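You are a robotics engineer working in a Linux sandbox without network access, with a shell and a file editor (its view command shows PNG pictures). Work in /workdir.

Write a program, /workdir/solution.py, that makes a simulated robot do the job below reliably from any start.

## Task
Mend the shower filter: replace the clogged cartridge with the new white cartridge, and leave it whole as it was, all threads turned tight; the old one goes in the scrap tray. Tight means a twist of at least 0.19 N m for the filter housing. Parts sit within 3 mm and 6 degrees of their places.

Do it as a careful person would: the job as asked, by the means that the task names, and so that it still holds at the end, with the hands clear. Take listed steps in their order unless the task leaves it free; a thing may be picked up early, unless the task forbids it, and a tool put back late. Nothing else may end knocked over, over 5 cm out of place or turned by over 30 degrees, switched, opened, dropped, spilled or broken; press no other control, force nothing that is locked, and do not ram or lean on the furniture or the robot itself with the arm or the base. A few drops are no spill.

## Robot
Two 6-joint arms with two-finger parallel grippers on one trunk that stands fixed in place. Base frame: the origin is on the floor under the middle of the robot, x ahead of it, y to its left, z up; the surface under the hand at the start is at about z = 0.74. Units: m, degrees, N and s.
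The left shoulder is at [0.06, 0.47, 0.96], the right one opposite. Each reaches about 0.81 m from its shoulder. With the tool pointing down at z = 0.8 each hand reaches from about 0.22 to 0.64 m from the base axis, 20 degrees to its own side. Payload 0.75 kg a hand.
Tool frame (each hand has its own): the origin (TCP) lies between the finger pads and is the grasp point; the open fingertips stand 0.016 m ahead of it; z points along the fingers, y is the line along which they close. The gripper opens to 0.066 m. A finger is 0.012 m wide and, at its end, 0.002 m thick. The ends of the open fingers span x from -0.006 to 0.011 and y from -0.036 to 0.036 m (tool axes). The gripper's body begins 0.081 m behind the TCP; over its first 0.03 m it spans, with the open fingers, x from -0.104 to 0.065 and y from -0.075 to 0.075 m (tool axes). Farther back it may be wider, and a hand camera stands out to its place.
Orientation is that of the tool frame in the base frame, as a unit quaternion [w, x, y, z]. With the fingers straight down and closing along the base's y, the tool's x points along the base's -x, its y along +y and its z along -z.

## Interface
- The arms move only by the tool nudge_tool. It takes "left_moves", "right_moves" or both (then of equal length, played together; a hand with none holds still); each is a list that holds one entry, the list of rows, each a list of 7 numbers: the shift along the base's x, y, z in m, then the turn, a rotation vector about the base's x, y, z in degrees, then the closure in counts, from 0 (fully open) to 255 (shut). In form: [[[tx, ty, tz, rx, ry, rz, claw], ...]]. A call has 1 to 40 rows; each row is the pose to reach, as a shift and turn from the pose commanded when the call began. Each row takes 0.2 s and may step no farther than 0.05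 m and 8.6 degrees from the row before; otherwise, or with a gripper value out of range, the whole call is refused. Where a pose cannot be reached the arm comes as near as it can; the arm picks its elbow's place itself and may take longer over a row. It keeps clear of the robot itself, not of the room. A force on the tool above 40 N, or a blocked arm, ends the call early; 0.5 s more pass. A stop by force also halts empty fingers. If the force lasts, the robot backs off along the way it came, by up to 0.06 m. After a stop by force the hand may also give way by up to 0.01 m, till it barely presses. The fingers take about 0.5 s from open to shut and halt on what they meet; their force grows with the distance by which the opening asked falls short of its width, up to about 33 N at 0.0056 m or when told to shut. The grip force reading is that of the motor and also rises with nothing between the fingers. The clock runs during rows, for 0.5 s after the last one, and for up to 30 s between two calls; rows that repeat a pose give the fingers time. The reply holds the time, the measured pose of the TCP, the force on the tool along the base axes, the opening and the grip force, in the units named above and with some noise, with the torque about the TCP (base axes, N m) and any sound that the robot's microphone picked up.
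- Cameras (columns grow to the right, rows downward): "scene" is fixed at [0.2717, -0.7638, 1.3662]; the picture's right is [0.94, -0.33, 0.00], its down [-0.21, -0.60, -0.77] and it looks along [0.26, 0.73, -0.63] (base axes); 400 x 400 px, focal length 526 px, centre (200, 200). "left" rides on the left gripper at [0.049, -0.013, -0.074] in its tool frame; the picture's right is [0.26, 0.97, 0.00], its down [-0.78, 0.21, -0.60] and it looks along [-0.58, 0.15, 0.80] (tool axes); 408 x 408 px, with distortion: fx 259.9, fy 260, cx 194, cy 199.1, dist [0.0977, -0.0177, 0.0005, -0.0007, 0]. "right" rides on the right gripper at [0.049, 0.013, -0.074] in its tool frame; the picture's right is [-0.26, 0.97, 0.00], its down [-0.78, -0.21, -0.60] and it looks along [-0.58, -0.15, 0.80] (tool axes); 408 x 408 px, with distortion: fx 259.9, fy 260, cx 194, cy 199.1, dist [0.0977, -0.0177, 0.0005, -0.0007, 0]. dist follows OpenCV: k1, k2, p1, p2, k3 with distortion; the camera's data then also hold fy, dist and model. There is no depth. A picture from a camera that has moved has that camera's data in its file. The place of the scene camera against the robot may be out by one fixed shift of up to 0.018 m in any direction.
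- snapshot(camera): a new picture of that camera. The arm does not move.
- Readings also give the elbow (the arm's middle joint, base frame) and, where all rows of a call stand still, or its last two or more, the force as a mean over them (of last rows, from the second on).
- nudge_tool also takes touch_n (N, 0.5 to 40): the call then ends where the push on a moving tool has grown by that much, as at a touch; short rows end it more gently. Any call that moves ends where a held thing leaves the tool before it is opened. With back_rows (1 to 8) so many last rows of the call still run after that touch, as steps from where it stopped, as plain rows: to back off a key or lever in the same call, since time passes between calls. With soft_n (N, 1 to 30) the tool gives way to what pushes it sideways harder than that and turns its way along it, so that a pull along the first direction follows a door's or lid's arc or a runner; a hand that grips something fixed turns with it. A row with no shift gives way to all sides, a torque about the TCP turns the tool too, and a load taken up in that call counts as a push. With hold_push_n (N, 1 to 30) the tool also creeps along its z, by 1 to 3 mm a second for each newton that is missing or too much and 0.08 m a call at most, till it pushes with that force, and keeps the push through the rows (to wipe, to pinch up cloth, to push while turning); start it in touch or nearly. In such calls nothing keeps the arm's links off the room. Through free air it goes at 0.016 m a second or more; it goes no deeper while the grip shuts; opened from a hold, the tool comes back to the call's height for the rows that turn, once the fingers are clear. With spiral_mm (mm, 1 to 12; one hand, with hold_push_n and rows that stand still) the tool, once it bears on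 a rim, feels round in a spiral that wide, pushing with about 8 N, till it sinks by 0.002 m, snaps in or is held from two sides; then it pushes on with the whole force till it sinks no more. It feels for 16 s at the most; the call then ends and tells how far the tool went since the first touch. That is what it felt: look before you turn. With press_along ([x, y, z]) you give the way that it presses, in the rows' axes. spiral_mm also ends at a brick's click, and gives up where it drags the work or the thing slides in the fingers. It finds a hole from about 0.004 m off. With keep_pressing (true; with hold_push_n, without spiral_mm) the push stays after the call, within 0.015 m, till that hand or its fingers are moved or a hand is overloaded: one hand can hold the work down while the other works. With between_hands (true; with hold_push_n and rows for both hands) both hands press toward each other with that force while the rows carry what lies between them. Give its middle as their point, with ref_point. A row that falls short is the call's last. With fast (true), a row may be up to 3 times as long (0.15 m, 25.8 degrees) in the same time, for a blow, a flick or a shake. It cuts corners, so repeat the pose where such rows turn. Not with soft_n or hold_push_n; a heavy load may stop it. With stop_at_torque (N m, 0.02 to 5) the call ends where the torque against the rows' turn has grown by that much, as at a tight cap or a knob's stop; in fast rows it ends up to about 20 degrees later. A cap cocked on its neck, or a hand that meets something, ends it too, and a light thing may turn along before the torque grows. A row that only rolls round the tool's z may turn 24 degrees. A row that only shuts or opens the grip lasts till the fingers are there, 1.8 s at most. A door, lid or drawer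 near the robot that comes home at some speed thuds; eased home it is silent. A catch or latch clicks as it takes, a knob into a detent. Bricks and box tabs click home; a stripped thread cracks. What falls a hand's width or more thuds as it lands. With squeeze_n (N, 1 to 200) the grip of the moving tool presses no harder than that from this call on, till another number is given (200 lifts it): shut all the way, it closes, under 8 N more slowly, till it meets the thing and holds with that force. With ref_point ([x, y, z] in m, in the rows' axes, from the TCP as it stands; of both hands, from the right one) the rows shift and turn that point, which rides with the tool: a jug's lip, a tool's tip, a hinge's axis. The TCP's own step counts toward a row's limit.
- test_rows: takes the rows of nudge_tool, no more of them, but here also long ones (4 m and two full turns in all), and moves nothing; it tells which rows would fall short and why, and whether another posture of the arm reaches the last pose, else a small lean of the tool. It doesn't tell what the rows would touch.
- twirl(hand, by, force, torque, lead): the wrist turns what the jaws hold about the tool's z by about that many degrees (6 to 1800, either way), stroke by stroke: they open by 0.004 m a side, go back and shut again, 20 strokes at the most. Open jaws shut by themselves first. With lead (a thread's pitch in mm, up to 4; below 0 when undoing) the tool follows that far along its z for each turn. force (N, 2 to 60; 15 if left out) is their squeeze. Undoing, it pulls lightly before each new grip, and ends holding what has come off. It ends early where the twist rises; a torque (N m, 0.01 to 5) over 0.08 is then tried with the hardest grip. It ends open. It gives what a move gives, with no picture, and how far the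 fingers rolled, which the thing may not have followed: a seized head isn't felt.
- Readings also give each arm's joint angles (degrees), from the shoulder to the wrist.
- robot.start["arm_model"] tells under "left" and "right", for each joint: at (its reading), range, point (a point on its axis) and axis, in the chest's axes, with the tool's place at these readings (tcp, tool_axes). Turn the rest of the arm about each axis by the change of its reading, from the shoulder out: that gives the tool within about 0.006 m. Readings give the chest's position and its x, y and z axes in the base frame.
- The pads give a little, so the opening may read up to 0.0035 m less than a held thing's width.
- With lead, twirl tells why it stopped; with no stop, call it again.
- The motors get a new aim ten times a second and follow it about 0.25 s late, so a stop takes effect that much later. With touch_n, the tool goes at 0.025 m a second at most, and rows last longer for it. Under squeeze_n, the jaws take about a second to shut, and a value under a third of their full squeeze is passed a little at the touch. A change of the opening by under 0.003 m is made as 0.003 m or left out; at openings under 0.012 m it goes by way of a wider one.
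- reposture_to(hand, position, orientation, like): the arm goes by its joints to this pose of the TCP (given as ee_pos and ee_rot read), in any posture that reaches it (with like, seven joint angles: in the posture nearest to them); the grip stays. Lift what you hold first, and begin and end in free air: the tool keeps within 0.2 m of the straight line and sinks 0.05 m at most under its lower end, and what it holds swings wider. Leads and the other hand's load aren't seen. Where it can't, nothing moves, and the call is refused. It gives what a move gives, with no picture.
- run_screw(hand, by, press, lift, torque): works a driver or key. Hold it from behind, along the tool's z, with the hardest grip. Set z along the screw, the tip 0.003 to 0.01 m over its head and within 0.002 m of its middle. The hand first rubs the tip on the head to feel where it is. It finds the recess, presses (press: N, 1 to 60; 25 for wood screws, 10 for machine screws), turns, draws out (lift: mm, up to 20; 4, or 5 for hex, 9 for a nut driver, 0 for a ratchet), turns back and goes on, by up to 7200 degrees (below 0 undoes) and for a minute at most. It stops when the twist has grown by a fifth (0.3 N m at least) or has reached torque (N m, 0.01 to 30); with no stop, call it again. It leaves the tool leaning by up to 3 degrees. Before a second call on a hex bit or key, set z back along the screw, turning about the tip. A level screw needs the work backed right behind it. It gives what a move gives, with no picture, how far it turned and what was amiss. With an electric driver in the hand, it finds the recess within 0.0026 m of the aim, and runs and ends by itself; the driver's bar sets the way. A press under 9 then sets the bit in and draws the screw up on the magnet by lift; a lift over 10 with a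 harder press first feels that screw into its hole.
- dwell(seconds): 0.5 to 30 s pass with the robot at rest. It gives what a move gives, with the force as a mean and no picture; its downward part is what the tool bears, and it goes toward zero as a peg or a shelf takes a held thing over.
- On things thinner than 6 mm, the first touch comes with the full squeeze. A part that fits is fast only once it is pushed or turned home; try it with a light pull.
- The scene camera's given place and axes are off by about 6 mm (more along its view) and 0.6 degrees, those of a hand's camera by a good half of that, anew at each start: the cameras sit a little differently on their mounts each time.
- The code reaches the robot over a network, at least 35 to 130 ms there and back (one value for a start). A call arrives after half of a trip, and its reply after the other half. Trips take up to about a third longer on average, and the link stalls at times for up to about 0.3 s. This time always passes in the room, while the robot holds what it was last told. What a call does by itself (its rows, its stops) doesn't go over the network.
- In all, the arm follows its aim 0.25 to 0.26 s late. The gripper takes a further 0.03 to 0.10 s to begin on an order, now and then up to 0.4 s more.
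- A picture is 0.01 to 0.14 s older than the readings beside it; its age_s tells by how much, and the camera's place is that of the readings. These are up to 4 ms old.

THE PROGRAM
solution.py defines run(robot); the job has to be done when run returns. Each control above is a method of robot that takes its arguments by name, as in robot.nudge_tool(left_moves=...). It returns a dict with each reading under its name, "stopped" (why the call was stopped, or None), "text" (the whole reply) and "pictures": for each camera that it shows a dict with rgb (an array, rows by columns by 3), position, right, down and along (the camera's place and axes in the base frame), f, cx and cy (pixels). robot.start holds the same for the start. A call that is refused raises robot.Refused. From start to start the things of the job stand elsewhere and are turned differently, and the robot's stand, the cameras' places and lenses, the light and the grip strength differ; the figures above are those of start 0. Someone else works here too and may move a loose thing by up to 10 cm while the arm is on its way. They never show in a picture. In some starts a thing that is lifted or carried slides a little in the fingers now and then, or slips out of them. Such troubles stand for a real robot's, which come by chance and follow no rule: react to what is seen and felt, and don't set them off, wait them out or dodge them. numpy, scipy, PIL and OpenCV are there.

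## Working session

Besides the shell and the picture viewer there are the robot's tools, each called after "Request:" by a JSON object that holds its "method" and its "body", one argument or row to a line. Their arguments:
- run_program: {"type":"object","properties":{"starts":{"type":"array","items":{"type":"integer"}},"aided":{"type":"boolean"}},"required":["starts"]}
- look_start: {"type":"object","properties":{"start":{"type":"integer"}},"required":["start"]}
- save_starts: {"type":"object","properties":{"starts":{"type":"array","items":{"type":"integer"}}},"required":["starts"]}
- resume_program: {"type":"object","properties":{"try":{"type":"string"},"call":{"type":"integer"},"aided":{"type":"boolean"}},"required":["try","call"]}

Start 0 reads:
t: 0.0
left_ee_pos: [0.287, -0.02, 0.9777]
left_ee_rot: [-0.003, 0.004, 1.0, 0.008]
left_contact_force: [0.8, -1.4, -0.5]
left_ft_torque: [0.08, 0.01, 0.01]
left_grip_width: 0.0659
left_gripper_force: 0.1
left_joint angles: [65.1, 42.1, 0.0, 41.1, 0.0, 97.7, 64.7]
left_elbow: [0.1629, 0.247, 1.1421]
right_ee_pos: [0.386, -0.4269, 1.0534]
right_ee_rot: [-0.007, 0.0, 1.0, -0.001]
right_contact_force: [0.1, 0.5, -0.6]
right_ft_torque: [0.01, 0.01, -0.02]
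right_grip_width: 0.0659
right_gripper_force: 0.0
right_joint angles: [7.6, -5.2, 0.0, 97.3, 0.0, 88.7, 7.5]
right_elbow: [0.092, -0.4661, 1.2641]
chest position: [-0.0002, 0.0001, 0.9601]
chest axes: [[1.0, -0.0004, 0.0], [0.0004, 1.0, 0.0], [0.0, 0.0, 1.0]]
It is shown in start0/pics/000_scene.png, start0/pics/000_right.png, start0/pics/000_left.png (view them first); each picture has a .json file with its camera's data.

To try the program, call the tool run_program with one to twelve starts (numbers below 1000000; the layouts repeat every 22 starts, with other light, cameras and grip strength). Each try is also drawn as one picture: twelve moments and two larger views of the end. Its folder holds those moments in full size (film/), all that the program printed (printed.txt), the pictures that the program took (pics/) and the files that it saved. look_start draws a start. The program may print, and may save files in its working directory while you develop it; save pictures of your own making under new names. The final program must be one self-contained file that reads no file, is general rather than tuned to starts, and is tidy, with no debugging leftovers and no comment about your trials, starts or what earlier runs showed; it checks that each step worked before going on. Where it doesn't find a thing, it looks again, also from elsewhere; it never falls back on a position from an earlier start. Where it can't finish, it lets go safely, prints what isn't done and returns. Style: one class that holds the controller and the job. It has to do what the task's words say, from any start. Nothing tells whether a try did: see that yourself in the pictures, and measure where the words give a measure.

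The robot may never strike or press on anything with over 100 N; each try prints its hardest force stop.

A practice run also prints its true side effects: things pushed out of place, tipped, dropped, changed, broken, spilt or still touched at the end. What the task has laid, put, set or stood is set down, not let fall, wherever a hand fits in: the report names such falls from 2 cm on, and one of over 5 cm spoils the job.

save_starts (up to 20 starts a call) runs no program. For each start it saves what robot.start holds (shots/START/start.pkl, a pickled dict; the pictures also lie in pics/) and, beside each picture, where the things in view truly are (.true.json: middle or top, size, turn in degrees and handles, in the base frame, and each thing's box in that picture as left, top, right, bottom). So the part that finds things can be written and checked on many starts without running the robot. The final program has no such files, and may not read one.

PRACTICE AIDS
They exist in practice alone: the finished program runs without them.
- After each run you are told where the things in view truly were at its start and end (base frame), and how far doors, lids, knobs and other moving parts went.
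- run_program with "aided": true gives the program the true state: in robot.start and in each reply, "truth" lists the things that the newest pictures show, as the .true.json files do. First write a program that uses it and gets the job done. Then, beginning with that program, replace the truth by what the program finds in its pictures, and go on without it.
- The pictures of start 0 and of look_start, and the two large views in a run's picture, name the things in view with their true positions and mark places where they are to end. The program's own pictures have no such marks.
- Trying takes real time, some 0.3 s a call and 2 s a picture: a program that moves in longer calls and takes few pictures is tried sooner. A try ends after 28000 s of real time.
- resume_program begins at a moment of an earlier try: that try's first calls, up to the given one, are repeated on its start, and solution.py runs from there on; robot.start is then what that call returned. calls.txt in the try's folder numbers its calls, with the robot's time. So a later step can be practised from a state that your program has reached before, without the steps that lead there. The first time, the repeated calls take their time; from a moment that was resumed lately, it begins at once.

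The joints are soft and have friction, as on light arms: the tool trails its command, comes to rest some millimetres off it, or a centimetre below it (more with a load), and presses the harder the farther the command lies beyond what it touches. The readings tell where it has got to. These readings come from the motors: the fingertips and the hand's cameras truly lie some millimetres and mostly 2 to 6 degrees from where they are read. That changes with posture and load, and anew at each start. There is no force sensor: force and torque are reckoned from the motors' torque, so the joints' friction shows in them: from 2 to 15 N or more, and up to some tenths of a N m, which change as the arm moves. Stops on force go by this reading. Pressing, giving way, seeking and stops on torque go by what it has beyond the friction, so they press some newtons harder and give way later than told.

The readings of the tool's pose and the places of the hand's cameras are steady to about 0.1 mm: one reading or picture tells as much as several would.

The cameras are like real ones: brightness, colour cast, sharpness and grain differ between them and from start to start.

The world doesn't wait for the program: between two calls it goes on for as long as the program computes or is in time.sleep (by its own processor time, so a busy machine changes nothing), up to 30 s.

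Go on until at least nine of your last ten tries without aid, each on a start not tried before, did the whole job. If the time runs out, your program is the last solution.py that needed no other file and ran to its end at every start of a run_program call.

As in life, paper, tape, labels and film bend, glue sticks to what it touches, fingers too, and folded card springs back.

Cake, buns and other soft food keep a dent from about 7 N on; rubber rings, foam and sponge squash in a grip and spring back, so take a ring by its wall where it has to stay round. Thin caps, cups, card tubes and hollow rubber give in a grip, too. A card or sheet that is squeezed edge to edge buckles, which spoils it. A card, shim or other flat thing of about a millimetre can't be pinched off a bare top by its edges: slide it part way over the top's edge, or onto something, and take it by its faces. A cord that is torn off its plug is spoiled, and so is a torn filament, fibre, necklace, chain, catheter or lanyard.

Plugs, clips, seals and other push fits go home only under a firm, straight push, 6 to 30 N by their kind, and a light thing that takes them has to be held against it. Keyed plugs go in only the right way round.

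```bash
cd /workdir; ls -laR . | head -60; for f in start0/pics/*.json; do echo $f; cat $f; echo; done; nproc; free -g; python3 -V; pip list 2>/dev/null
```

```text
.:
total 16
drwxr-xr-x  4 agent agent 4096 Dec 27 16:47 .
drwxr-xr-x 22 root  root  4096 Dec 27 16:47 ..
drwxr-xr-x  2 agent agent 4096 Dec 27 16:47 pics
drwxr-xr-x  3 agent agent 4096 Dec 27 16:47 start0

./pics:
total 8
drwxr-xr-x 2 agent agent 4096 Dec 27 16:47 .
drwxr-xr-x 4 agent agent 4096 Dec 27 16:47 ..

./start0:
total 12
drwxr-xr-x 3 agent agent 4096 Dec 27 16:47 .
drwxr-xr-x 4 agent agent 4096 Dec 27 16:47 ..
drwxr-xr-x 2 agent agent 4096 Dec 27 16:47 pics

./start0/pics:
total 684
drwxr-xr-x 2 agent agent   4096 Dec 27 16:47 .
drwxr-xr-x 3 agent agent   4096 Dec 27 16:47 ..
-rw-r--r-- 1 agent agent    276 Jan  1  1970 000_left.json
-rw-r--r-- 1 agent agent 190759 Jan  1  1970 000_left.png
-rw-r--r-- 1 agent agent    279 Jan  1  1970 000_right.json
-rw-r--r-- 1 agent agent 201508 Jan  1  1970 000_right.png
-rw-r--r-- 1 agent agent    199 Jan  1  1970 000_scene.json
-rw-r--r-- 1 agent agent 280670 Jan  1  1970 000_scene.png
start0/pics/000_left.json
{"position": [0.2396, -0.0335, 1.0525], "right": [-0.2509, 0.9679, 0.0166], "down": [0.781, 0.1922, 0.5943], "along": [0.572, 0.1621, -0.8041], "f": 259.9, "cx": 194.0, "cy": 199.1, "fy": 260.0, "dist": [0.0977, -0.0177, 0.0005, -0.0007, 0], "model": "radial", "age_s": 0.035}
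start0/pics/000_right.json
{"position": [0.3388, -0.4134, 1.1283], "right": [0.2547, 0.967, -0.0051], "down": [0.7836, -0.2033, 0.5871], "along": [0.5667, -0.1535, -0.8095], "f": 259.9, "cx": 194.0, "cy": 199.1, "fy": 260.0, "dist": [0.0977, -0.0177, 0.0005, -0.0007, 0], "model": "radial", "age_s": 0.048}
start0/pics/000_scene.json
{"position": [0.2717, -0.7638, 1.3662], "right": [0.9431, -0.3324, 0.0], "down": [-0.2107, -0.5978, -0.7735], "along": [0.2571, 0.7295, -0.6338], "f": 525.5, "cx": 200.0, "cy": 200.0, "age_s": 0.029}
2
               total        used        free      shared  buff/cache   available
Mem:               3           0           3           0           0           3
Swap:              0           0           0
Python 3.13.15
```

View /workdir/start0/pics/000_scene.png

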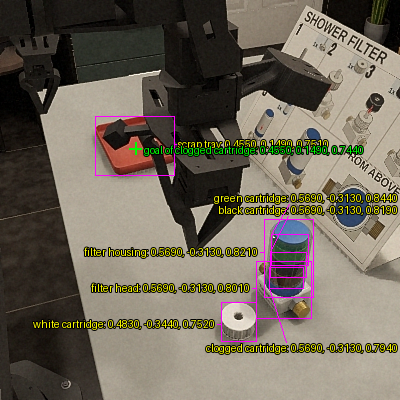

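View /workdir/start0/pics/000_right.png

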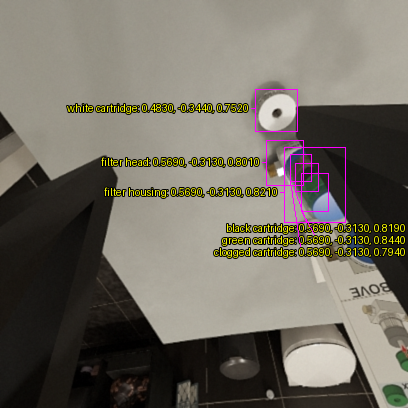

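View /workdir/start0/pics/000_left.png

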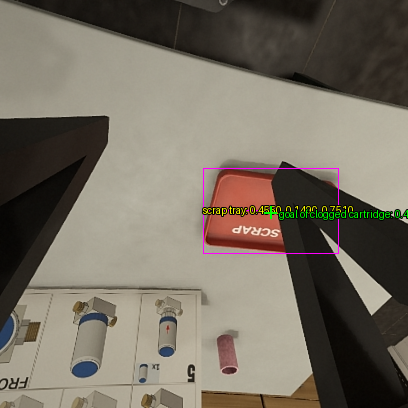

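Request:
{"method": "save_starts", "body": {
  "starts": [0,1,2,3,4,5,6,7,8,9,10,11,12,13,14,15,16,17,18,19]
}}

```text
shots/0: start.pkl, pics/000_scene.true.json, pics/000_right.true.json, pics/000_left.true.json
shots/1: start.pkl, pics/000_scene.true.json, pics/000_right.true.json, pics/000_left.true.json
shots/2: start.pkl, pics/000_scene.true.json, pics/000_right.true.json, pics/000_left.true.json
shots/3: start.pkl, pics/000_scene.true.json, pics/000_right.true.json, pics/000_left.true.json
shots/4: start.pkl, pics/000_scene.true.json, pics/000_right.true.json, pics/000_left.true.json
shots/5: start.pkl, pics/000_scene.true.json, pics/000_right.true.json, pics/000_left.true.json
shots/6: start.pkl, pics/000_scene.true.json, pics/000_right.true.json, pics/000_left.true.json
shots/7: start.pkl, pics/000_scene.true.json, pics/000_right.true.json, pics/000_left.true.json
shots/8: start.pkl, pics/000_scene.true.json, pics/000_right.true.json, pics/000_left.true.json
shots/9: start.pkl, pics/000_scene.true.json, pics/000_right.true.json, pics/000_left.true.json
shots/10: start.pkl, pics/000_scene.true.json, pics/000_right.true.json, pics/000_left.true.json
shots/11: start.pkl, pics/000_scene.true.json, pics/000_right.true.json, pics/000_left.true.json
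shots/12: start.pkl, pics/000_scene.true.json, pics/000_right.true.json, pics/000_left.true.json
shots/13: start.pkl, pics/000_scene.true.json, pics/000_right.true.json, pics/000_left.true.json
shots/14: start.pkl, pics/000_scene.true.json, pics/000_right.true.json, pics/000_left.true.json
shots/15: start.pkl, pics/000_scene.true.json, pics/000_right.true.json, pics/000_left.true.json
shots/16: start.pkl, pics/000_scene.true.json, pics/000_right.true.json, pics/000_left.true.json
shots/17: start.pkl, pics/000_scene.true.json, pics/000_right.true.json, pics/000_left.true.json
shots/18: start.pkl, pics/000_scene.true.json, pics/000_right.true.json, pics/000_left.true.json
shots/19: start.pkl, pics/000_scene.true.json, pics/000_right.true.json, pics/000_left.true.json
```

Request:
{"method": "look_start", "body": {
  "start": 1
}}

```text
t: 0.0
left_ee_pos: [0.2867, -0.0097, 0.9779]
left_ee_rot: [-0.005, 0.004, 1.0, 0.008]
left_contact_force: [0.8, -1.5, 0.0]
left_ft_torque: [0.04, 0.05, 0.02]
left_grip_width: 0.066
left_gripper_force: 0.0
left_joint angles: [64.6, 38.9, 0.0, 46.9, 0.2, 95.2, 64.3]
left_elbow: [0.1611, 0.2581, 1.1559]
right_ee_pos: [0.3979, -0.4068, 1.0513]
right_ee_rot: [-0.007, 0.0, 1.0, -0.001]
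right_contact_force: [0.3, 0.0, -0.3]
right_ft_torque: [-0.04, 0.04, 0.01]
right_grip_width: 0.066
right_gripper_force: 0.1
right_joint angles: [10.5, -2.4, 0.0, 94.5, 0.1, 88.7, 10.4]
right_elbow: [0.1062, -0.4611, 1.2621]
chest position: [0.0001, -0.0001, 0.96]
chest axes: [[1.0, -0.0004, 0.0], [0.0004, 1.0, 0.0], [0.0, 0.0, 1.0]]
pictures: runs/002_start1/pics/000_scene.png, runs/002_start1/pics/000_right.png, runs/002_start1/pics/000_left.png
```

```bash
cd /workdir; cat shots/0/pics/000_scene.true.json; echo; cat shots/1/pics/000_scene.true.json; echo; python3 -c "
import pickle
s=pickle.load(open('shots/0/start.pkl','rb'))
for k,v in s.items():
    if k=='pictures':
        for c,p in v.items():
            print(c,{kk:(vv if kk!='rgb' else vv.shape) for kk,vv in p.items()})
    else: print(k,':',v)
"; python3 -c "import cv2,scipy,numpy,PIL;print(cv2.__version__,scipy.__version__,numpy.__version__,PIL.__version__)"; python3 -c "import matplotlib"
```

```text
{"time_s": 0.0, "things": [{"name": "filter head", "centre": [0.569, -0.313, 0.801], "size": [0.103, 0.06, 0.123], "yaw": -81.0, "tilt": 0, "foot_top_z": [0.74, 0.863], "box": [256, 261, 311, 318]}, {"name": "white cartridge", "centre": [0.483, -0.344, 0.752], "size": [0.047, 0.047, 0.025], "yaw": -78.0, "tilt": 0, "foot_top_z": [0.74, 0.765], "box": [221, 302, 256, 341]}, {"name": "black cartridge", "centre": [0.569, -0.313, 0.819], "size": [0.047, 0.047, 0.025], "yaw": -81.0, "tilt": 0, "foot_top_z": [0.807, 0.832], "box": [270, 252, 306, 277]}, {"name": "green cartridge", "centre": [0.569, -0.313, 0.844], "size": [0.047, 0.047, 0.025], "yaw": -81.0, "tilt": 0, "foot_top_z": [0.832, 0.857], "box": [271, 234, 308, 265]}, {"name": "filter housing", "centre": [0.569, -0.313, 0.821], "size": [0.058, 0.058, 0.102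], "yaw": -81.0, "tilt": 0, "foot_top_z": [0.77, 0.873], "box": [264, 219, 313, 297]}, {"name": "clogged cartridge", "centre": [0.569, -0.313, 0.794], "size": [0.047, 0.047, 0.025], "yaw": -81.0, "tilt": 0, "foot_top_z": [0.782, 0.807], "box": [269, 267, 303, 288]}, {"name": "scrap", "top": [0.455, 0.149, 0.744], "size": [0.164, 0.124], "yaw": -86.0}, {"name": "scrap tray", "centre": [0.455, 0.149, 0.751], "size": [0.17, 0.13, 0.022], "yaw": -86.0, "tilt": 0, "foot_top_z": [0.74, 0.762], "box": [95, 116, 174, 175]}]}
{"time_s": 0.0, "things": [{"name": "filter head", "centre": [0.542, -0.334, 0.801], "size": [0.103, 0.06, 0.123], "yaw": -88.0, "tilt": 0, "foot_top_z": [0.74, 0.863], "box": [225, 140, 251, 183]}, {"name": "white cartridge", "centre": [0.65, -0.29, 0.752], "size": [0.047, 0.047, 0.025], "yaw": -78.0, "tilt": 0, "foot_top_z": [0.74, 0.765], "box": [189, 160, 206, 177]}, {"name": "black cartridge", "centre": [0.542, -0.334, 0.819], "size": [0.047, 0.047, 0.025], "yaw": -88.0, "tilt": 0, "foot_top_z": [0.807, 0.832], "box": [230, 148, 248, 160]}, {"name": "green cartridge", "centre": [0.542, -0.334, 0.844], "size": [0.047, 0.047, 0.025], "yaw": -88.0, "tilt": 0, "foot_top_z": [0.832, 0.857], "box": [231, 137, 250, 152]}, {"name": "filter housing", "centre": [0.542, -0.334, 0.821], "size": [0.058, 0.058, 0.102], "yaw": -88.0, "tilt": 0, "foot_top_z": [0.77, 0.873], "box": [228, 129, 252, 171]}, {"name": "clogged cartridge", "centre": [0.542, -0.334, 0.794], "size": [0.047, 0.047, 0.025], "yaw": -88.0, "tilt": 0, "foot_top_z": [0.782, 0.807], "box": [230, 154, 248, 166]}, {"name": "scrap", "top": [0.523, 0.235, 0.744], "size": [0.164, 0.124], "yaw": -88.0}, {"name": "scrap tray", "centre": [0.523, 0.235, 0.751], "size": [0.17, 0.13, 0.022], "yaw": -88.0, "tilt":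 0, "foot_top_z": [0.74, 0.762], "box": [82, 296, 183, 399]}]}
stopped : None
text : t: 0.0
left_ee_pos: [0.287, -0.02, 0.9777]
left_ee_rot: [-0.003, 0.004, 1.0, 0.008]
left_contact_force: [0.8, -1.4, -0.5]
left_ft_torque: [0.08, 0.01, 0.01]
left_grip_width: 0.0659
left_gripper_force: 0.1
left_joint angles: [65.1, 42.1, 0.0, 41.1, 0.0, 97.7, 64.7]
left_elbow: [0.1629, 0.247, 1.1421]
right_ee_pos: [0.386, -0.4269, 1.0534]
right_ee_rot: [-0.007, 0.0, 1.0, -0.001]
right_contact_force: [0.1, 0.5, -0.6]
right_ft_torque: [0.01, 0.01, -0.02]
right_grip_width: 0.0659
right_gripper_force: 0.0
right_joint angles: [7.6, -5.2, 0.0, 97.3, 0.0, 88.7, 7.5]
right_elbow: [0.092, -0.4661, 1.2641]
chest position: [-0.0002, 0.0001, 0.9601]
chest axes: [[1.0, -0.0004, 0.0], [0.0004, 1.0, 0.0], [0.0, 0.0, 1.0]]
t : 0.0
left_ee_pos : [0.287, -0.02, 0.9777]
left_ee_rot : [-0.003, 0.004, 1.0, 0.008]
left_contact_force : [0.8, -1.4, -0.5]
left_ft_torque : [0.08, 0.01, 0.01]
left_grip_width : 0.0659
left_gripper_force : 0.1
left_joint angles : [65.1, 42.1, 0.0, 41.1, 0.0, 97.7, 64.7]
left_elbow : [0.1629, 0.247, 1.1421]
right_ee_pos : [0.386, -0.4269, 1.0534]
right_ee_rot : [-0.007, 0.0, 1.0, -0.001]
right_contact_force : [0.1, 0.5, -0.6]
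right_ft_torque : [0.01, 0.01, -0.02]
right_grip_width : 0.0659
right_gripper_force : 0.0
right_joint angles : [7.6, -5.2, 0.0, 97.3, 0.0, 88.7, 7.5]
right_elbow : [0.092, -0.4661, 1.2641]
chest position : [-0.0002, 0.0001, 0.9601]
chest axes : [[1.0, -0.0004, 0.0], [0.0004, 1.0, 0.0], [0.0, 0.0, 1.0]]
scene {'position': array([ 0.2717, -0.7638,  1.3662]), 'right': array([ 0.9431, -0.3324,  0.    ]), 'down': array([-0.2107, -0.5978, -0.7735]), 'along': array([ 0.2571,  0.7295, -0.6338]), 'f': 525.5, 'cx': 200.0, 'cy': 200.0, 'age_s': 0.029, 'rgb': (400, 400, 3)}
right {'position': array([ 0.3388, -0.4134,  1.1283]), 'right': array([ 0.2547,  0.967 , -0.0051]), 'down': array([ 0.7836, -0.2033,  0.5871]), 'along': array([ 0.5667, -0.1535, -0.8095]), 'f': 259.9, 'cx': 194.0, 'cy': 199.1, 'fy': 260.0, 'dist': array([ 0.0977, -0.0177,  0.0005, -0.0007,  0.    ]), 'model': 'radial', 'age_s': 0.048, 'rgb': (408, 408, 3)}
left {'position': array([ 0.2396, -0.0335,  1.0525]), 'right': array([-0.2509,  0.9679,  0.0166]), 'down': array([0.781 , 0.1922, 0.5943]), 'along': array([ 0.572 ,  0.1621, -0.8041]), 'f': 259.9, 'cx': 194.0, 'cy': 199.1, 'fy': 260.0, 'dist': array([ 0.0977, -0.0177,  0.0005, -0.0007,  0.    ]), 'model': 'radial', 'age_s': 0.035, 'rgb': (408, 408, 3)}
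arm_model : {'left': {'at': [65.12, 42.15, 0.0, 41.14, 0.04, 97.72, 64.74], 'range': [[-175.0, 175.0], [-104.0, 70.0], [0.0, 0.0], [2.0, 178.0], [-175.0, 175.0], [-105.0, 126.0], [-175.0, 175.0]], 'point': [[0.06, 0.47, -0.048], [0.06, 0.47, 0.0], [0.06, 0.47, 0.0], [0.1633, 0.2473, 0.1825], [0.2468, 0.0671, 0.2058], [0.2886, -0.023, 0.2175], [0.2877, -0.0214, 0.1128]], 'axis': [[0.0, 0.0, -1.0], [0.9072, 0.4207, 0.0], [0.0, 0.0, 0.0], [0.9072, 0.4207, 0.0], [-0.4178, 0.901, -0.1168], [0.9073, 0.4206, -0.0008], [0.0081, -0.0156, 0.9998]], 'slides': [False, False, False, False, False, False, False], 'tcp': [0.2871, -0.0199, 0.0178], 'tool_axes': [[-1.0, 0.006, 0.0074], [0.0061, 0.9999, 0.0156], [-0.0073, 0.0156, -0.9999]]}, 'right': {'at': [7.58, -5.21, 0.0, 97.31, 0.0, 88.72, 7.49], 'range': [[-175.0, 175.0], [-104.0, 70.0], [0.0, 0.0], [2.0, 178.0], [-175.0, 175.0], [-105.0, 126.0], [-175.0, 175.0]], 'point': [[0.06, -0.47, -0.048], [0.06, -0.47, 0.0], [0.06, -0.47, 0.0], [0.0918, -0.4658, 0.3042], [0.2899, -0.4394, 0.2968], [0.3889, -0.4262, 0.2932], [0.3875, -0.4264, 0.1884]], 'axis': [[0.0, 0.0, 1.0], [-0.132, 0.9913, 0.0], [0.0, 0.0, 0.0], [-0.132, 0.9913, 0.0], [0.9906, 0.1319, -0.0367], [-0.132, 0.9913, -0.0001], [-0.0142, -0.0019, -0.9999]], 'slides': [False, False, False, False, False, False, False], 'tcp': [0.3862, -0.4266, 0.0934], 'tool_axes': [[-0.9999, -0.0008, 0.0134], [-0.0008, 1.0, -0.0019], [-0.0134, -0.0019, -0.9999]]}}
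4.12.0 1.16.1 2.3.5 12.3.0Traceback (most recent call last):
  File "<string>", line 1, in <module>
    import matplotlib
ModuleNotFoundError: No module named 'matplotlib'
```

Request:
{"method": "save_starts", "body": {
  "starts": [20,21]
}}

```text
shots/20: start.pkl, pics/000_scene.true.json, pics/000_right.true.json, pics/000_left.true.json
shots/21: start.pkl, pics/000_scene.true.json, pics/000_right.true.json, pics/000_left.true.json
```

View /workdir/runs/002_start1/pics/000_scene.png

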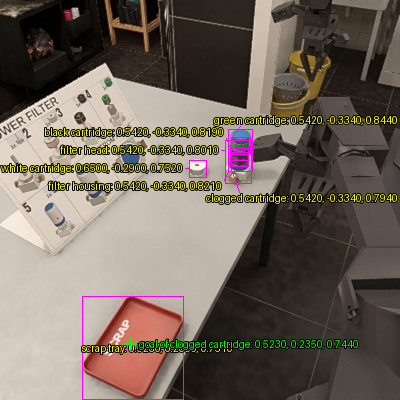

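```bash
cd /workdir; mkdir -p dev; cat > dev/montage.py <<'E'
import pickle, numpy as np, cv2, json
for cam in ['scene','left','right']:
  for part in range(2):
    ims=[]
    for s in range(part*12,min(22,part*12+12)):
        st=pickle.load(open(f'shots/{s}/start.pkl','rb'))
        im=st['pictures'][cam]['rgb'][:400,:400,::-1].copy()
        cv2.putText(im,str(s),(5,25),0,0.9,(0,255,255),2)
        ims.append(im)
    while len(ims)<12: ims.append(np.zeros_like(ims[0]))
    M=np.vstack([np.hstack(ims[i*4:i*4+4]) for i in range(3)])
    cv2.imwrite(f'dev/m_{cam}{part}.png',M)
for s in range(22):
    th={}
    for cam in ['scene','left','right']:
        for t in json.load(open(f'shots/{s}/pics/000_{cam}.true.json'))['things']: th[t['name']]=t
    st=pickle.load(open(f'shots/{s}/start.pkl','rb'))
    print(s,'cam',st['pictures']['scene']['position'],st['pictures']['scene']['f'],st['left_ee_pos'],st['right_ee_pos'])
    for n,t in th.items():
        if n!='scrap':print('    ',n,t.get('centre'),t['size'],t['yaw'],t.get('foot_top_z'))
E
python3 dev/montage.py
```

```text
0 cam [ 0.2717 -0.7638  1.3662] 525.5 [0.287, -0.02, 0.9777] [0.386, -0.4269, 1.0534]
     filter head [0.569, -0.313, 0.801] [0.103, 0.06, 0.123] -81.0 [0.74, 0.863]
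     white cartridge [0.483, -0.344, 0.752] [0.047, 0.047, 0.025] -78.0 [0.74, 0.765]
     black cartridge [0.569, -0.313, 0.819] [0.047, 0.047, 0.025] -81.0 [0.807, 0.832]
     green cartridge [0.569, -0.313, 0.844] [0.047, 0.047, 0.025] -81.0 [0.832, 0.857]
     filter housing [0.569, -0.313, 0.821] [0.058, 0.058, 0.102] -81.0 [0.77, 0.873]
     clogged cartridge [0.569, -0.313, 0.794] [0.047, 0.047, 0.025] -81.0 [0.782, 0.807]
     scrap tray [0.455, 0.149, 0.751] [0.17, 0.13, 0.022] -86.0 [0.74, 0.762]
1 cam [0.2434 0.5222 1.4803] 404.2 [0.2867, -0.0097, 0.9779] [0.3979, -0.4068, 1.0513]
     filter head [0.542, -0.334, 0.801] [0.103, 0.06, 0.123] -88.0 [0.74, 0.863]
     white cartridge [0.65, -0.29, 0.752] [0.047, 0.047, 0.025] -78.0 [0.74, 0.765]
     black cartridge [0.542, -0.334, 0.819] [0.047, 0.047, 0.025] -88.0 [0.807, 0.832]
     green cartridge [0.542, -0.334, 0.844] [0.047, 0.047, 0.025] -88.0 [0.832, 0.857]
     filter housing [0.542, -0.334, 0.821] [0.058, 0.058, 0.102] -88.0 [0.77, 0.873]
     clogged cartridge [0.542, -0.334, 0.794] [0.047, 0.047, 0.025] -88.0 [0.782, 0.807]
     scrap tray [0.523, 0.235, 0.751] [0.17, 0.13, 0.022] -88.0 [0.74, 0.762]
2 cam [0.1011 0.6589 1.0533] 549.5 [0.35, 0.0382, 0.9776] [0.382, -0.4219, 1.0726]
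     filter head [0.537, -0.212, 0.801] [0.103, 0.06, 0.123] -81.0 [0.74, 0.863]
     white cartridge [0.409, -0.337, 0.752] [0.047, 0.047, 0.025] -105.0 [0.74, 0.765]
     black cartridge [0.537, -0.212, 0.819] [0.047, 0.047, 0.025] -81.0 [0.807, 0.832]
     green cartridge [0.537, -0.212, 0.844] [0.047, 0.047, 0.025] -81.0 [0.832, 0.857]
     filter housing [0.537, -0.212, 0.821] [0.058, 0.058, 0.102] -81.0 [0.77, 0.873]
     clogged cartridge [0.537, -0.212, 0.794] [0.047, 0.047, 0.025] -81.0 [0.782, 0.807]
     scrap tray [0.44, 0.152, 0.751] [0.17, 0.13, 0.022] -92.0 [0.74, 0.762]
     leaflet [0.738, -0.106, 0.873] [0.42, 0.193, 0.265] -86.0 [0.74, 1.005]
3 cam [ 0.3168 -0.63    1.4318] 445.8 [0.3411, 0.0883, 0.9792] [0.3464, -0.2332, 1.0811]
     filter head [0.479, -0.065, 0.801] [0.103, 0.06, 0.123] -144.0 [0.74, 0.863]
     white cartridge [0.429, -0.27, 0.752] [0.047, 0.047, 0.025] -90.0 [0.74, 0.765]
     black cartridge [0.479, -0.065, 0.819] [0.047, 0.047, 0.025] -144.0 [0.807, 0.832]
     green cartridge [0.479, -0.065, 0.844] [0.047, 0.047, 0.025] -144.0 [0.832, 0.857]
     filter housing [0.479, -0.065, 0.821] [0.058, 0.058, 0.102] -144.0 [0.77, 0.873]
     clogged cartridge [0.479, -0.065, 0.794] [0.047, 0.047, 0.025] -144.0 [0.782, 0.807]
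     scrap tray [0.442, 0.216, 0.751] [0.17, 0.13, 0.022] -109.0 [0.74, 0.762]
     leaflet [0.708, -0.109, 0.873] [0.42, 0.193, 0.265] -83.0 [0.74, 1.005]
4 cam [0.5031 0.6708 1.3792] 402.1 [0.349, 0.0463, 1.0015] [0.3505, -0.3398, 1.014]
     filter head [0.436, -0.195, 0.801] [0.103, 0.06, 0.123] -95.0 [0.74, 0.863]
     white cartridge [0.454, -0.314, 0.752] [0.047, 0.047, 0.025] -102.0 [0.74, 0.765]
     black cartridge [0.436, -0.195, 0.819] [0.047, 0.047, 0.025] -95.0 [0.807, 0.832]
     green cartridge [0.436, -0.195, 0.844] [0.047, 0.047, 0.025] -95.0 [0.832, 0.857]
     filter housing [0.436, -0.195, 0.821] [0.058, 0.058, 0.102] -95.0 [0.77, 0.873]
     clogged cartridge [0.436, -0.195, 0.794] [0.047, 0.047, 0.025] -95.0 [0.782, 0.807]
     scrap tray [0.484, 0.211, 0.751] [0.17, 0.13, 0.022] -70.0 [0.74, 0.762]
5 cam [ 0.0832 -1.1905  1.2416] 549.5 [0.2853, -0.0399, 0.9772] [0.3562, -0.4038, 1.0829]
     filter head [0.505, -0.288, 0.801] [0.103, 0.06, 0.123] -87.0 [0.74, 0.863]
     white cartridge [0.369, -0.389, 0.752] [0.047, 0.047, 0.025] -106.0 [0.74, 0.765]
     black cartridge [0.505, -0.288, 0.819] [0.047, 0.047, 0.025] -87.0 [0.807, 0.832]
     green cartridge [0.505, -0.288, 0.844] [0.047, 0.047, 0.025] -87.0 [0.832, 0.857]
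     filter housing [0.505, -0.288, 0.821] [0.058, 0.058, 0.102] -87.0 [0.77, 0.873]
     clogged cartridge [0.505, -0.288, 0.794] [0.047, 0.047, 0.025] -87.0 [0.782, 0.807]
     scrap tray [0.379, 0.098, 0.751] [0.17, 0.13, 0.022] -99.0 [0.74, 0.762]
     leaflet [0.671, -0.147, 0.873] [0.42, 0.193, 0.265] -88.0 [0.74, 1.005]
6 cam [0.0524 0.311  1.593 ] 432.2 [0.3508, 0.0254, 0.978] [0.3357, -0.3481, 1.0141]
     filter head [0.521, -0.274, 0.801] [0.103, 0.06, 0.123] -68.0 [0.74, 0.863]
     white cartridge [0.426, -0.28, 0.752] [0.047, 0.047, 0.025] -98.0 [0.74, 0.765]
     black cartridge [0.52, -0.274, 0.819] [0.047, 0.047, 0.025] -68.0 [0.807, 0.832]
     green cartridge [0.52, -0.274, 0.844] [0.047, 0.047, 0.025] -68.0 [0.832, 0.857]
     filter housing [0.521, -0.274, 0.821] [0.058, 0.058, 0.102] -68.0 [0.77, 0.873]
     clogged cartridge [0.52, -0.274, 0.794] [0.047, 0.047, 0.025] -68.0 [0.782, 0.807]
     scrap tray [0.463, 0.157, 0.751] [0.17, 0.13, 0.022] -56.0 [0.74, 0.762]
     leaflet [0.709, -0.029, 0.873] [0.42, 0.193, 0.265] -91.0 [0.74, 1.005]
7 cam [-0.072  -0.9575  1.5476] 549.5 [0.2876, -0.0175, 1.0127] [0.2711, -0.4012, 1.0843]
     filter head [0.508, -0.284, 0.801] [0.103, 0.06, 0.123] -95.0 [0.74, 0.863]
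     white cartridge [0.415, -0.37, 0.752] [0.047, 0.047, 0.025] -105.0 [0.74, 0.765]
     black cartridge [0.508, -0.284, 0.819] [0.047, 0.047, 0.025] -95.0 [0.807, 0.832]
     green cartridge [0.508, -0.284, 0.844] [0.047, 0.047, 0.025] -95.0 [0.832, 0.857]
     filter housing [0.508, -0.284, 0.821] [0.058, 0.058, 0.102] -95.0 [0.77, 0.873]
     clogged cartridge [0.508, -0.284, 0.794] [0.047, 0.047, 0.025] -95.0 [0.782, 0.807]
     scrap tray [0.422, 0.06, 0.751] [0.17, 0.13, 0.022] -58.0 [0.74, 0.762]
8 cam [ 0.0126 -0.7623  1.3163] 540.4 [0.2846, -0.0425, 0.9776] [0.3294, -0.3542, 1.0926]
     filter head [0.377, -0.223, 0.801] [0.103, 0.06, 0.123] -47.0 [0.74, 0.863]
     white cartridge [0.355, -0.388, 0.752] [0.047, 0.047, 0.025] -86.0 [0.74, 0.765]
     black cartridge [0.377, -0.223, 0.819] [0.047, 0.047, 0.025] -47.0 [0.807, 0.832]
     green cartridge [0.377, -0.223, 0.844] [0.047, 0.047, 0.025] -47.0 [0.832, 0.857]
     filter housing [0.377, -0.223, 0.821] [0.058, 0.058, 0.102] -47.0 [0.77, 0.873]
     clogged cartridge [0.377, -0.223, 0.794] [0.047, 0.047, 0.025] -47.0 [0.782, 0.807]
     scrap tray [0.382, 0.056, 0.751] [0.17, 0.13, 0.022] -87.0 [0.74, 0.762]
     leaflet [0.611, -0.193, 0.873] [0.42, 0.193, 0.265] -89.0 [0.74, 1.005]
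9 cam [-0.0096 -0.402   1.5276] 401.5 [0.287, 0.0192, 1.036] [0.369, -0.348, 1.0825]
     filter head [0.498, -0.203, 0.801] [0.103, 0.06, 0.123] -110.0 [0.74, 0.863]
     white cartridge [0.417, -0.311, 0.752] [0.047, 0.047, 0.025] -86.0 [0.74, 0.765]
     black cartridge [0.498, -0.203, 0.819] [0.047, 0.047, 0.025] -110.0 [0.807, 0.832]
     green cartridge [0.498, -0.203, 0.844] [0.047, 0.047, 0.025] -110.0 [0.832, 0.857]
     filter housing [0.498, -0.203, 0.821] [0.058, 0.058, 0.102] -110.0 [0.77, 0.873]
     clogged cartridge [0.498, -0.203, 0.794] [0.047, 0.047, 0.025] -110.0 [0.782, 0.807]
     scrap tray [0.392, 0.138, 0.751] [0.17, 0.13, 0.022] -105.0 [0.74, 0.762]
10 cam [ 0.1453 -0.7804  1.3365] 499.0 [0.2822, 0.061, 1.0504] [0.39, -0.2903, 1.0096]
     filter head [0.542, -0.157, 0.801] [0.103, 0.06, 0.123] -150.0 [0.74, 0.863]
     white cartridge [0.454, -0.357, 0.752] [0.047, 0.047, 0.025] -78.0 [0.74, 0.765]
     black cartridge [0.542, -0.157, 0.819] [0.047, 0.047, 0.025] -150.0 [0.807, 0.832]
     green cartridge [0.542, -0.157, 0.844] [0.047, 0.047, 0.025] -150.0 [0.832, 0.857]
     filter housing [0.542, -0.157, 0.821] [0.058, 0.058, 0.102] -150.0 [0.77, 0.873]
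     clogged cartridge [0.542, -0.157, 0.794] [0.047, 0.047, 0.025] -150.0 [0.782, 0.807]
     scrap tray [0.374, 0.09, 0.751] [0.17, 0.13, 0.022] -97.0 [0.74, 0.762]
     leaflet [0.771, -0.17, 0.873] [0.42, 0.193, 0.265] -75.0 [0.74, 1.005]
11 cam [0.4596 0.7246 1.4264] 421.0 [0.272, 0.0973, 1.0632] [0.3566, -0.2168, 1.0604]
     filter head [0.521, -0.104, 0.801] [0.103, 0.06, 0.123] -52.0 [0.74, 0.863]
     white cartridge [0.484, -0.285, 0.752] [0.047, 0.047, 0.025] -100.0 [0.74, 0.765]
     black cartridge [0.521, -0.104, 0.819] [0.047, 0.047, 0.025] -52.0 [0.807, 0.832]
     green cartridge [0.521, -0.104, 0.844] [0.047, 0.047, 0.025] -52.0 [0.832, 0.857]
     filter housing [0.521, -0.104, 0.821] [0.058, 0.058, 0.102] -52.0 [0.77, 0.873]
     clogged cartridge [0.521, -0.104, 0.794] [0.047, 0.047, 0.025] -52.0 [0.782, 0.807]
12 cam [ 0.1695 -0.8515  1.7368] 549.5 [0.3463, 0.0646, 1.0243] [0.3363, -0.2485, 1.0574]
     filter head [0.487, -0.096, 0.801] [0.103, 0.06, 0.123] -134.0 [0.74, 0.863]
     white cartridge [0.467, -0.346, 0.752] [0.047, 0.047, 0.025] -102.0 [0.74, 0.765]
     black cartridge [0.487, -0.096, 0.819] [0.047, 0.047, 0.025] -134.0 [0.807, 0.832]
     green cartridge [0.487, -0.096, 0.844] [0.047, 0.047, 0.025] -134.0 [0.832, 0.857]
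     filter housing [0.487, -0.096, 0.821] [0.058, 0.058, 0.102] -134.0 [0.77, 0.873]
     clogged cartridge [0.487, -0.096, 0.794] [0.047, 0.047, 0.025] -134.0 [0.782, 0.807]
     scrap tray [0.467, 0.209, 0.751] [0.17, 0.13, 0.022] -81.0 [0.74, 0.762]
13 cam [-0.0382 -0.7695  1.1661] 409.3 [0.2877, -0.009, 0.9778] [0.3912, -0.4256, 1.0849]
     filter head [0.415, -0.182, 0.801] [0.103, 0.06, 0.123] -78.0 [0.74, 0.863]
     white cartridge [0.445, -0.412, 0.752] [0.047, 0.047, 0.025] -119.0 [0.74, 0.765]
     black cartridge [0.415, -0.182, 0.819] [0.047, 0.047, 0.025] -78.0 [0.807, 0.832]
     green cartridge [0.415, -0.182, 0.844] [0.047, 0.047, 0.025] -78.0 [0.832, 0.857]
     filter housing [0.415, -0.182, 0.821] [0.058, 0.058, 0.102] -78.0 [0.77, 0.873]
     clogged cartridge [0.415, -0.182, 0.794] [0.047, 0.047, 0.025] -78.0 [0.782, 0.807]
     scrap tray [0.384, 0.032, 0.751] [0.17, 0.13, 0.022] -67.0 [0.74, 0.762]
14 cam [0.4041 0.5917 1.3159] 414.6 [0.3491, 0.0463, 1.017] [0.3529, -0.2237, 1.0204]
     filter head [0.481, -0.097, 0.801] [0.103, 0.06, 0.123] -55.0 [0.74, 0.863]
     white cartridge [0.478, -0.368, 0.752] [0.047, 0.047, 0.025] -109.0 [0.74, 0.765]
     black cartridge [0.48, -0.097, 0.819] [0.047, 0.047, 0.025] -55.0 [0.807, 0.832]
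     green cartridge [0.48, -0.097, 0.844] [0.047, 0.047, 0.025] -55.0 [0.832, 0.857]
     filter housing [0.481, -0.097, 0.821] [0.058, 0.058, 0.102] -55.0 [0.77, 0.873]
     clogged cartridge [0.48, -0.097, 0.794] [0.047, 0.047, 0.025] -55.0 [0.782, 0.807]
     scrap tray [0.41, 0.099, 0.751] [0.17, 0.13, 0.022] -109.0 [0.74, 0.762]
     leaflet [0.719, -0.175, 0.873] [0.42, 0.193, 0.265] -102.0 [0.74, 1.005]
15 cam [ 0.2981 -0.6674  1.4143] 549.5 [0.3516, 0.0021, 0.9771] [0.3489, -0.3127, 1.1094]
     filter head [0.542, -0.193, 0.801] [0.103, 0.06, 0.123] -59.0 [0.74, 0.863]
     white cartridge [0.494, -0.317, 0.752] [0.047, 0.047, 0.025] -82.0 [0.74, 0.765]
     black cartridge [0.542, -0.193, 0.819] [0.047, 0.047, 0.025] -59.0 [0.807, 0.832]
     green cartridge [0.542, -0.193, 0.844] [0.047, 0.047, 0.025] -59.0 [0.832, 0.857]
     filter housing [0.542, -0.193, 0.821] [0.058, 0.058, 0.102] -59.0 [0.77, 0.873]
     clogged cartridge [0.542, -0.193, 0.794] [0.047, 0.047, 0.025] -59.0 [0.782, 0.807]
     scrap tray [0.405, 0.109, 0.751] [0.17, 0.13, 0.022] -62.0 [0.74, 0.762]
     leaflet [0.742, -0.093, 0.873] [0.42, 0.193, 0.265] -86.0 [0.74, 1.005]
16 cam [-0.1081 -1.0837  1.392 ] 549.5 [0.352, 0.0156, 1.0107] [0.348, -0.3135, 1.0725]
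     filter head [0.455, -0.182, 0.801] [0.103, 0.06, 0.123] -66.0 [0.74, 0.863]
     white cartridge [0.463, -0.426, 0.752] [0.047, 0.047, 0.025] -72.0 [0.74, 0.765]
     black cartridge [0.455, -0.182, 0.819] [0.047, 0.047, 0.025] -66.0 [0.807, 0.832]
     green cartridge [0.455, -0.182, 0.844] [0.047, 0.047, 0.025] -66.0 [0.832, 0.857]
     filter housing [0.455, -0.182, 0.821] [0.058, 0.058, 0.102] -66.0 [0.77, 0.873]
     clogged cartridge [0.455, -0.182, 0.794] [0.047, 0.047, 0.025] -66.0 [0.782, 0.807]
     scrap tray [0.534, 0.123, 0.751] [0.17, 0.13, 0.022] -106.0 [0.74, 0.762]
17 cam [-0.0196 -1.0024  1.6004] 549.5 [0.2877, 0.0173, 1.0579] [0.3975, -0.3084, 1.0449]
     filter head [0.42, -0.141, 0.801] [0.103, 0.06, 0.123] -119.0 [0.74, 0.863]
     white cartridge [0.435, -0.428, 0.752] [0.047, 0.047, 0.025] -73.0 [0.74, 0.765]
     black cartridge [0.42, -0.141, 0.819] [0.047, 0.047, 0.025] -119.0 [0.807, 0.832]
     green cartridge [0.42, -0.141, 0.844] [0.047, 0.047, 0.025] -119.0 [0.832, 0.857]
     filter housing [0.42, -0.141, 0.821] [0.058, 0.058, 0.102] -119.0 [0.77, 0.873]
     clogged cartridge [0.42, -0.141, 0.794] [0.047, 0.047, 0.025] -119.0 [0.782, 0.807]
     scrap tray [0.391, 0.115, 0.751] [0.17, 0.13, 0.022] -99.0 [0.74, 0.762]
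     leaflet [0.709, -0.204, 0.873] [0.42, 0.193, 0.265] -90.0 [0.74, 1.005]
18 cam [-0.7297  1.0057  2.2705] 549.5 [0.3438, 0.0774, 1.0325] [0.3793, -0.3339, 1.1102]
     filter head [0.455, -0.123, 0.801] [0.103, 0.06, 0.123] -133.0 [0.74, 0.863]
     white cartridge [0.454, -0.281, 0.752] [0.047, 0.047, 0.025] -114.0 [0.74, 0.765]
     black cartridge [0.455, -0.124, 0.819] [0.047, 0.047, 0.025] -133.0 [0.807, 0.832]
     green cartridge [0.455, -0.124, 0.844] [0.047, 0.047, 0.025] -133.0 [0.832, 0.857]
     filter housing [0.455, -0.123, 0.821] [0.058, 0.058, 0.102] -133.0 [0.77, 0.873]
     clogged cartridge [0.455, -0.124, 0.794] [0.047, 0.047, 0.025] -133.0 [0.782, 0.807]
     scrap tray [0.513, 0.172, 0.751] [0.17, 0.13, 0.022] -104.0 [0.74, 0.762]
19 cam [0.1283 0.637  1.3415] 522.2 [0.2857, 0.0361, 1.0528] [0.3535, -0.2928, 1.0613]
     filter head [0.554, -0.175, 0.801] [0.103, 0.06, 0.123] -89.0 [0.74, 0.863]
     white cartridge [0.505, -0.337, 0.752] [0.047, 0.047, 0.025] -96.0 [0.74, 0.765]
     black cartridge [0.554, -0.175, 0.819] [0.047, 0.047, 0.025] -89.0 [0.807, 0.832]
     green cartridge [0.554, -0.175, 0.844] [0.047, 0.047, 0.025] -89.0 [0.832, 0.857]
     filter housing [0.554, -0.175, 0.821] [0.058, 0.058, 0.102] -89.0 [0.77, 0.873]
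     clogged cartridge [0.554, -0.175, 0.794] [0.047, 0.047, 0.025] -89.0 [0.782, 0.807]
     scrap tray [0.535, 0.216, 0.751] [0.17, 0.13, 0.022] -102.0 [0.74, 0.762]
20 cam [-0.0032 -0.9353  1.5121] 549.5 [0.3517, -0.0087, 0.9773] [0.4106, -0.3152, 1.0528]
     filter head [0.509, -0.202, 0.801] [0.103, 0.06, 0.123] -112.0 [0.74, 0.863]
     white cartridge [0.534, -0.346, 0.752] [0.047, 0.047, 0.025] -103.0 [0.74, 0.765]
     black cartridge [0.509, -0.202, 0.819] [0.047, 0.047, 0.025] -112.0 [0.807, 0.832]
     green cartridge [0.509, -0.202, 0.844] [0.047, 0.047, 0.025] -112.0 [0.832, 0.857]
     filter housing [0.509, -0.202, 0.821] [0.058, 0.058, 0.102] -112.0 [0.77, 0.873]
     clogged cartridge [0.509, -0.202, 0.794] [0.047, 0.047, 0.025] -112.0 [0.782, 0.807]
     scrap tray [0.562, 0.151, 0.751] [0.17, 0.13, 0.022] -67.0 [0.74, 0.762]
21 cam [-0.0934 -0.82    1.6944] 549.5 [0.343, 0.0796, 0.9785] [0.343, -0.2382, 1.0955]
     filter head [0.521, -0.131, 0.801] [0.103, 0.06, 0.123] -117.0 [0.74, 0.863]
     white cartridge [0.458, -0.361, 0.752] [0.047, 0.047, 0.025] -76.0 [0.74, 0.765]
     black cartridge [0.521, -0.131, 0.819] [0.047, 0.047, 0.025] -117.0 [0.807, 0.832]
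     green cartridge [0.521, -0.131, 0.844] [0.047, 0.047, 0.025] -117.0 [0.832, 0.857]
     filter housing [0.521, -0.131, 0.821] [0.058, 0.058, 0.102] -117.0 [0.77, 0.873]
     clogged cartridge [0.521, -0.131, 0.794] [0.047, 0.047, 0.025] -117.0 [0.782, 0.807]
     scrap tray [0.478, 0.089, 0.751] [0.17, 0.13, 0.022] -125.0 [0.74, 0.762]
     leaflet [0.707, -0.142, 0.873] [0.42, 0.193, 0.265] -89.0 [0.74, 1.005]
```

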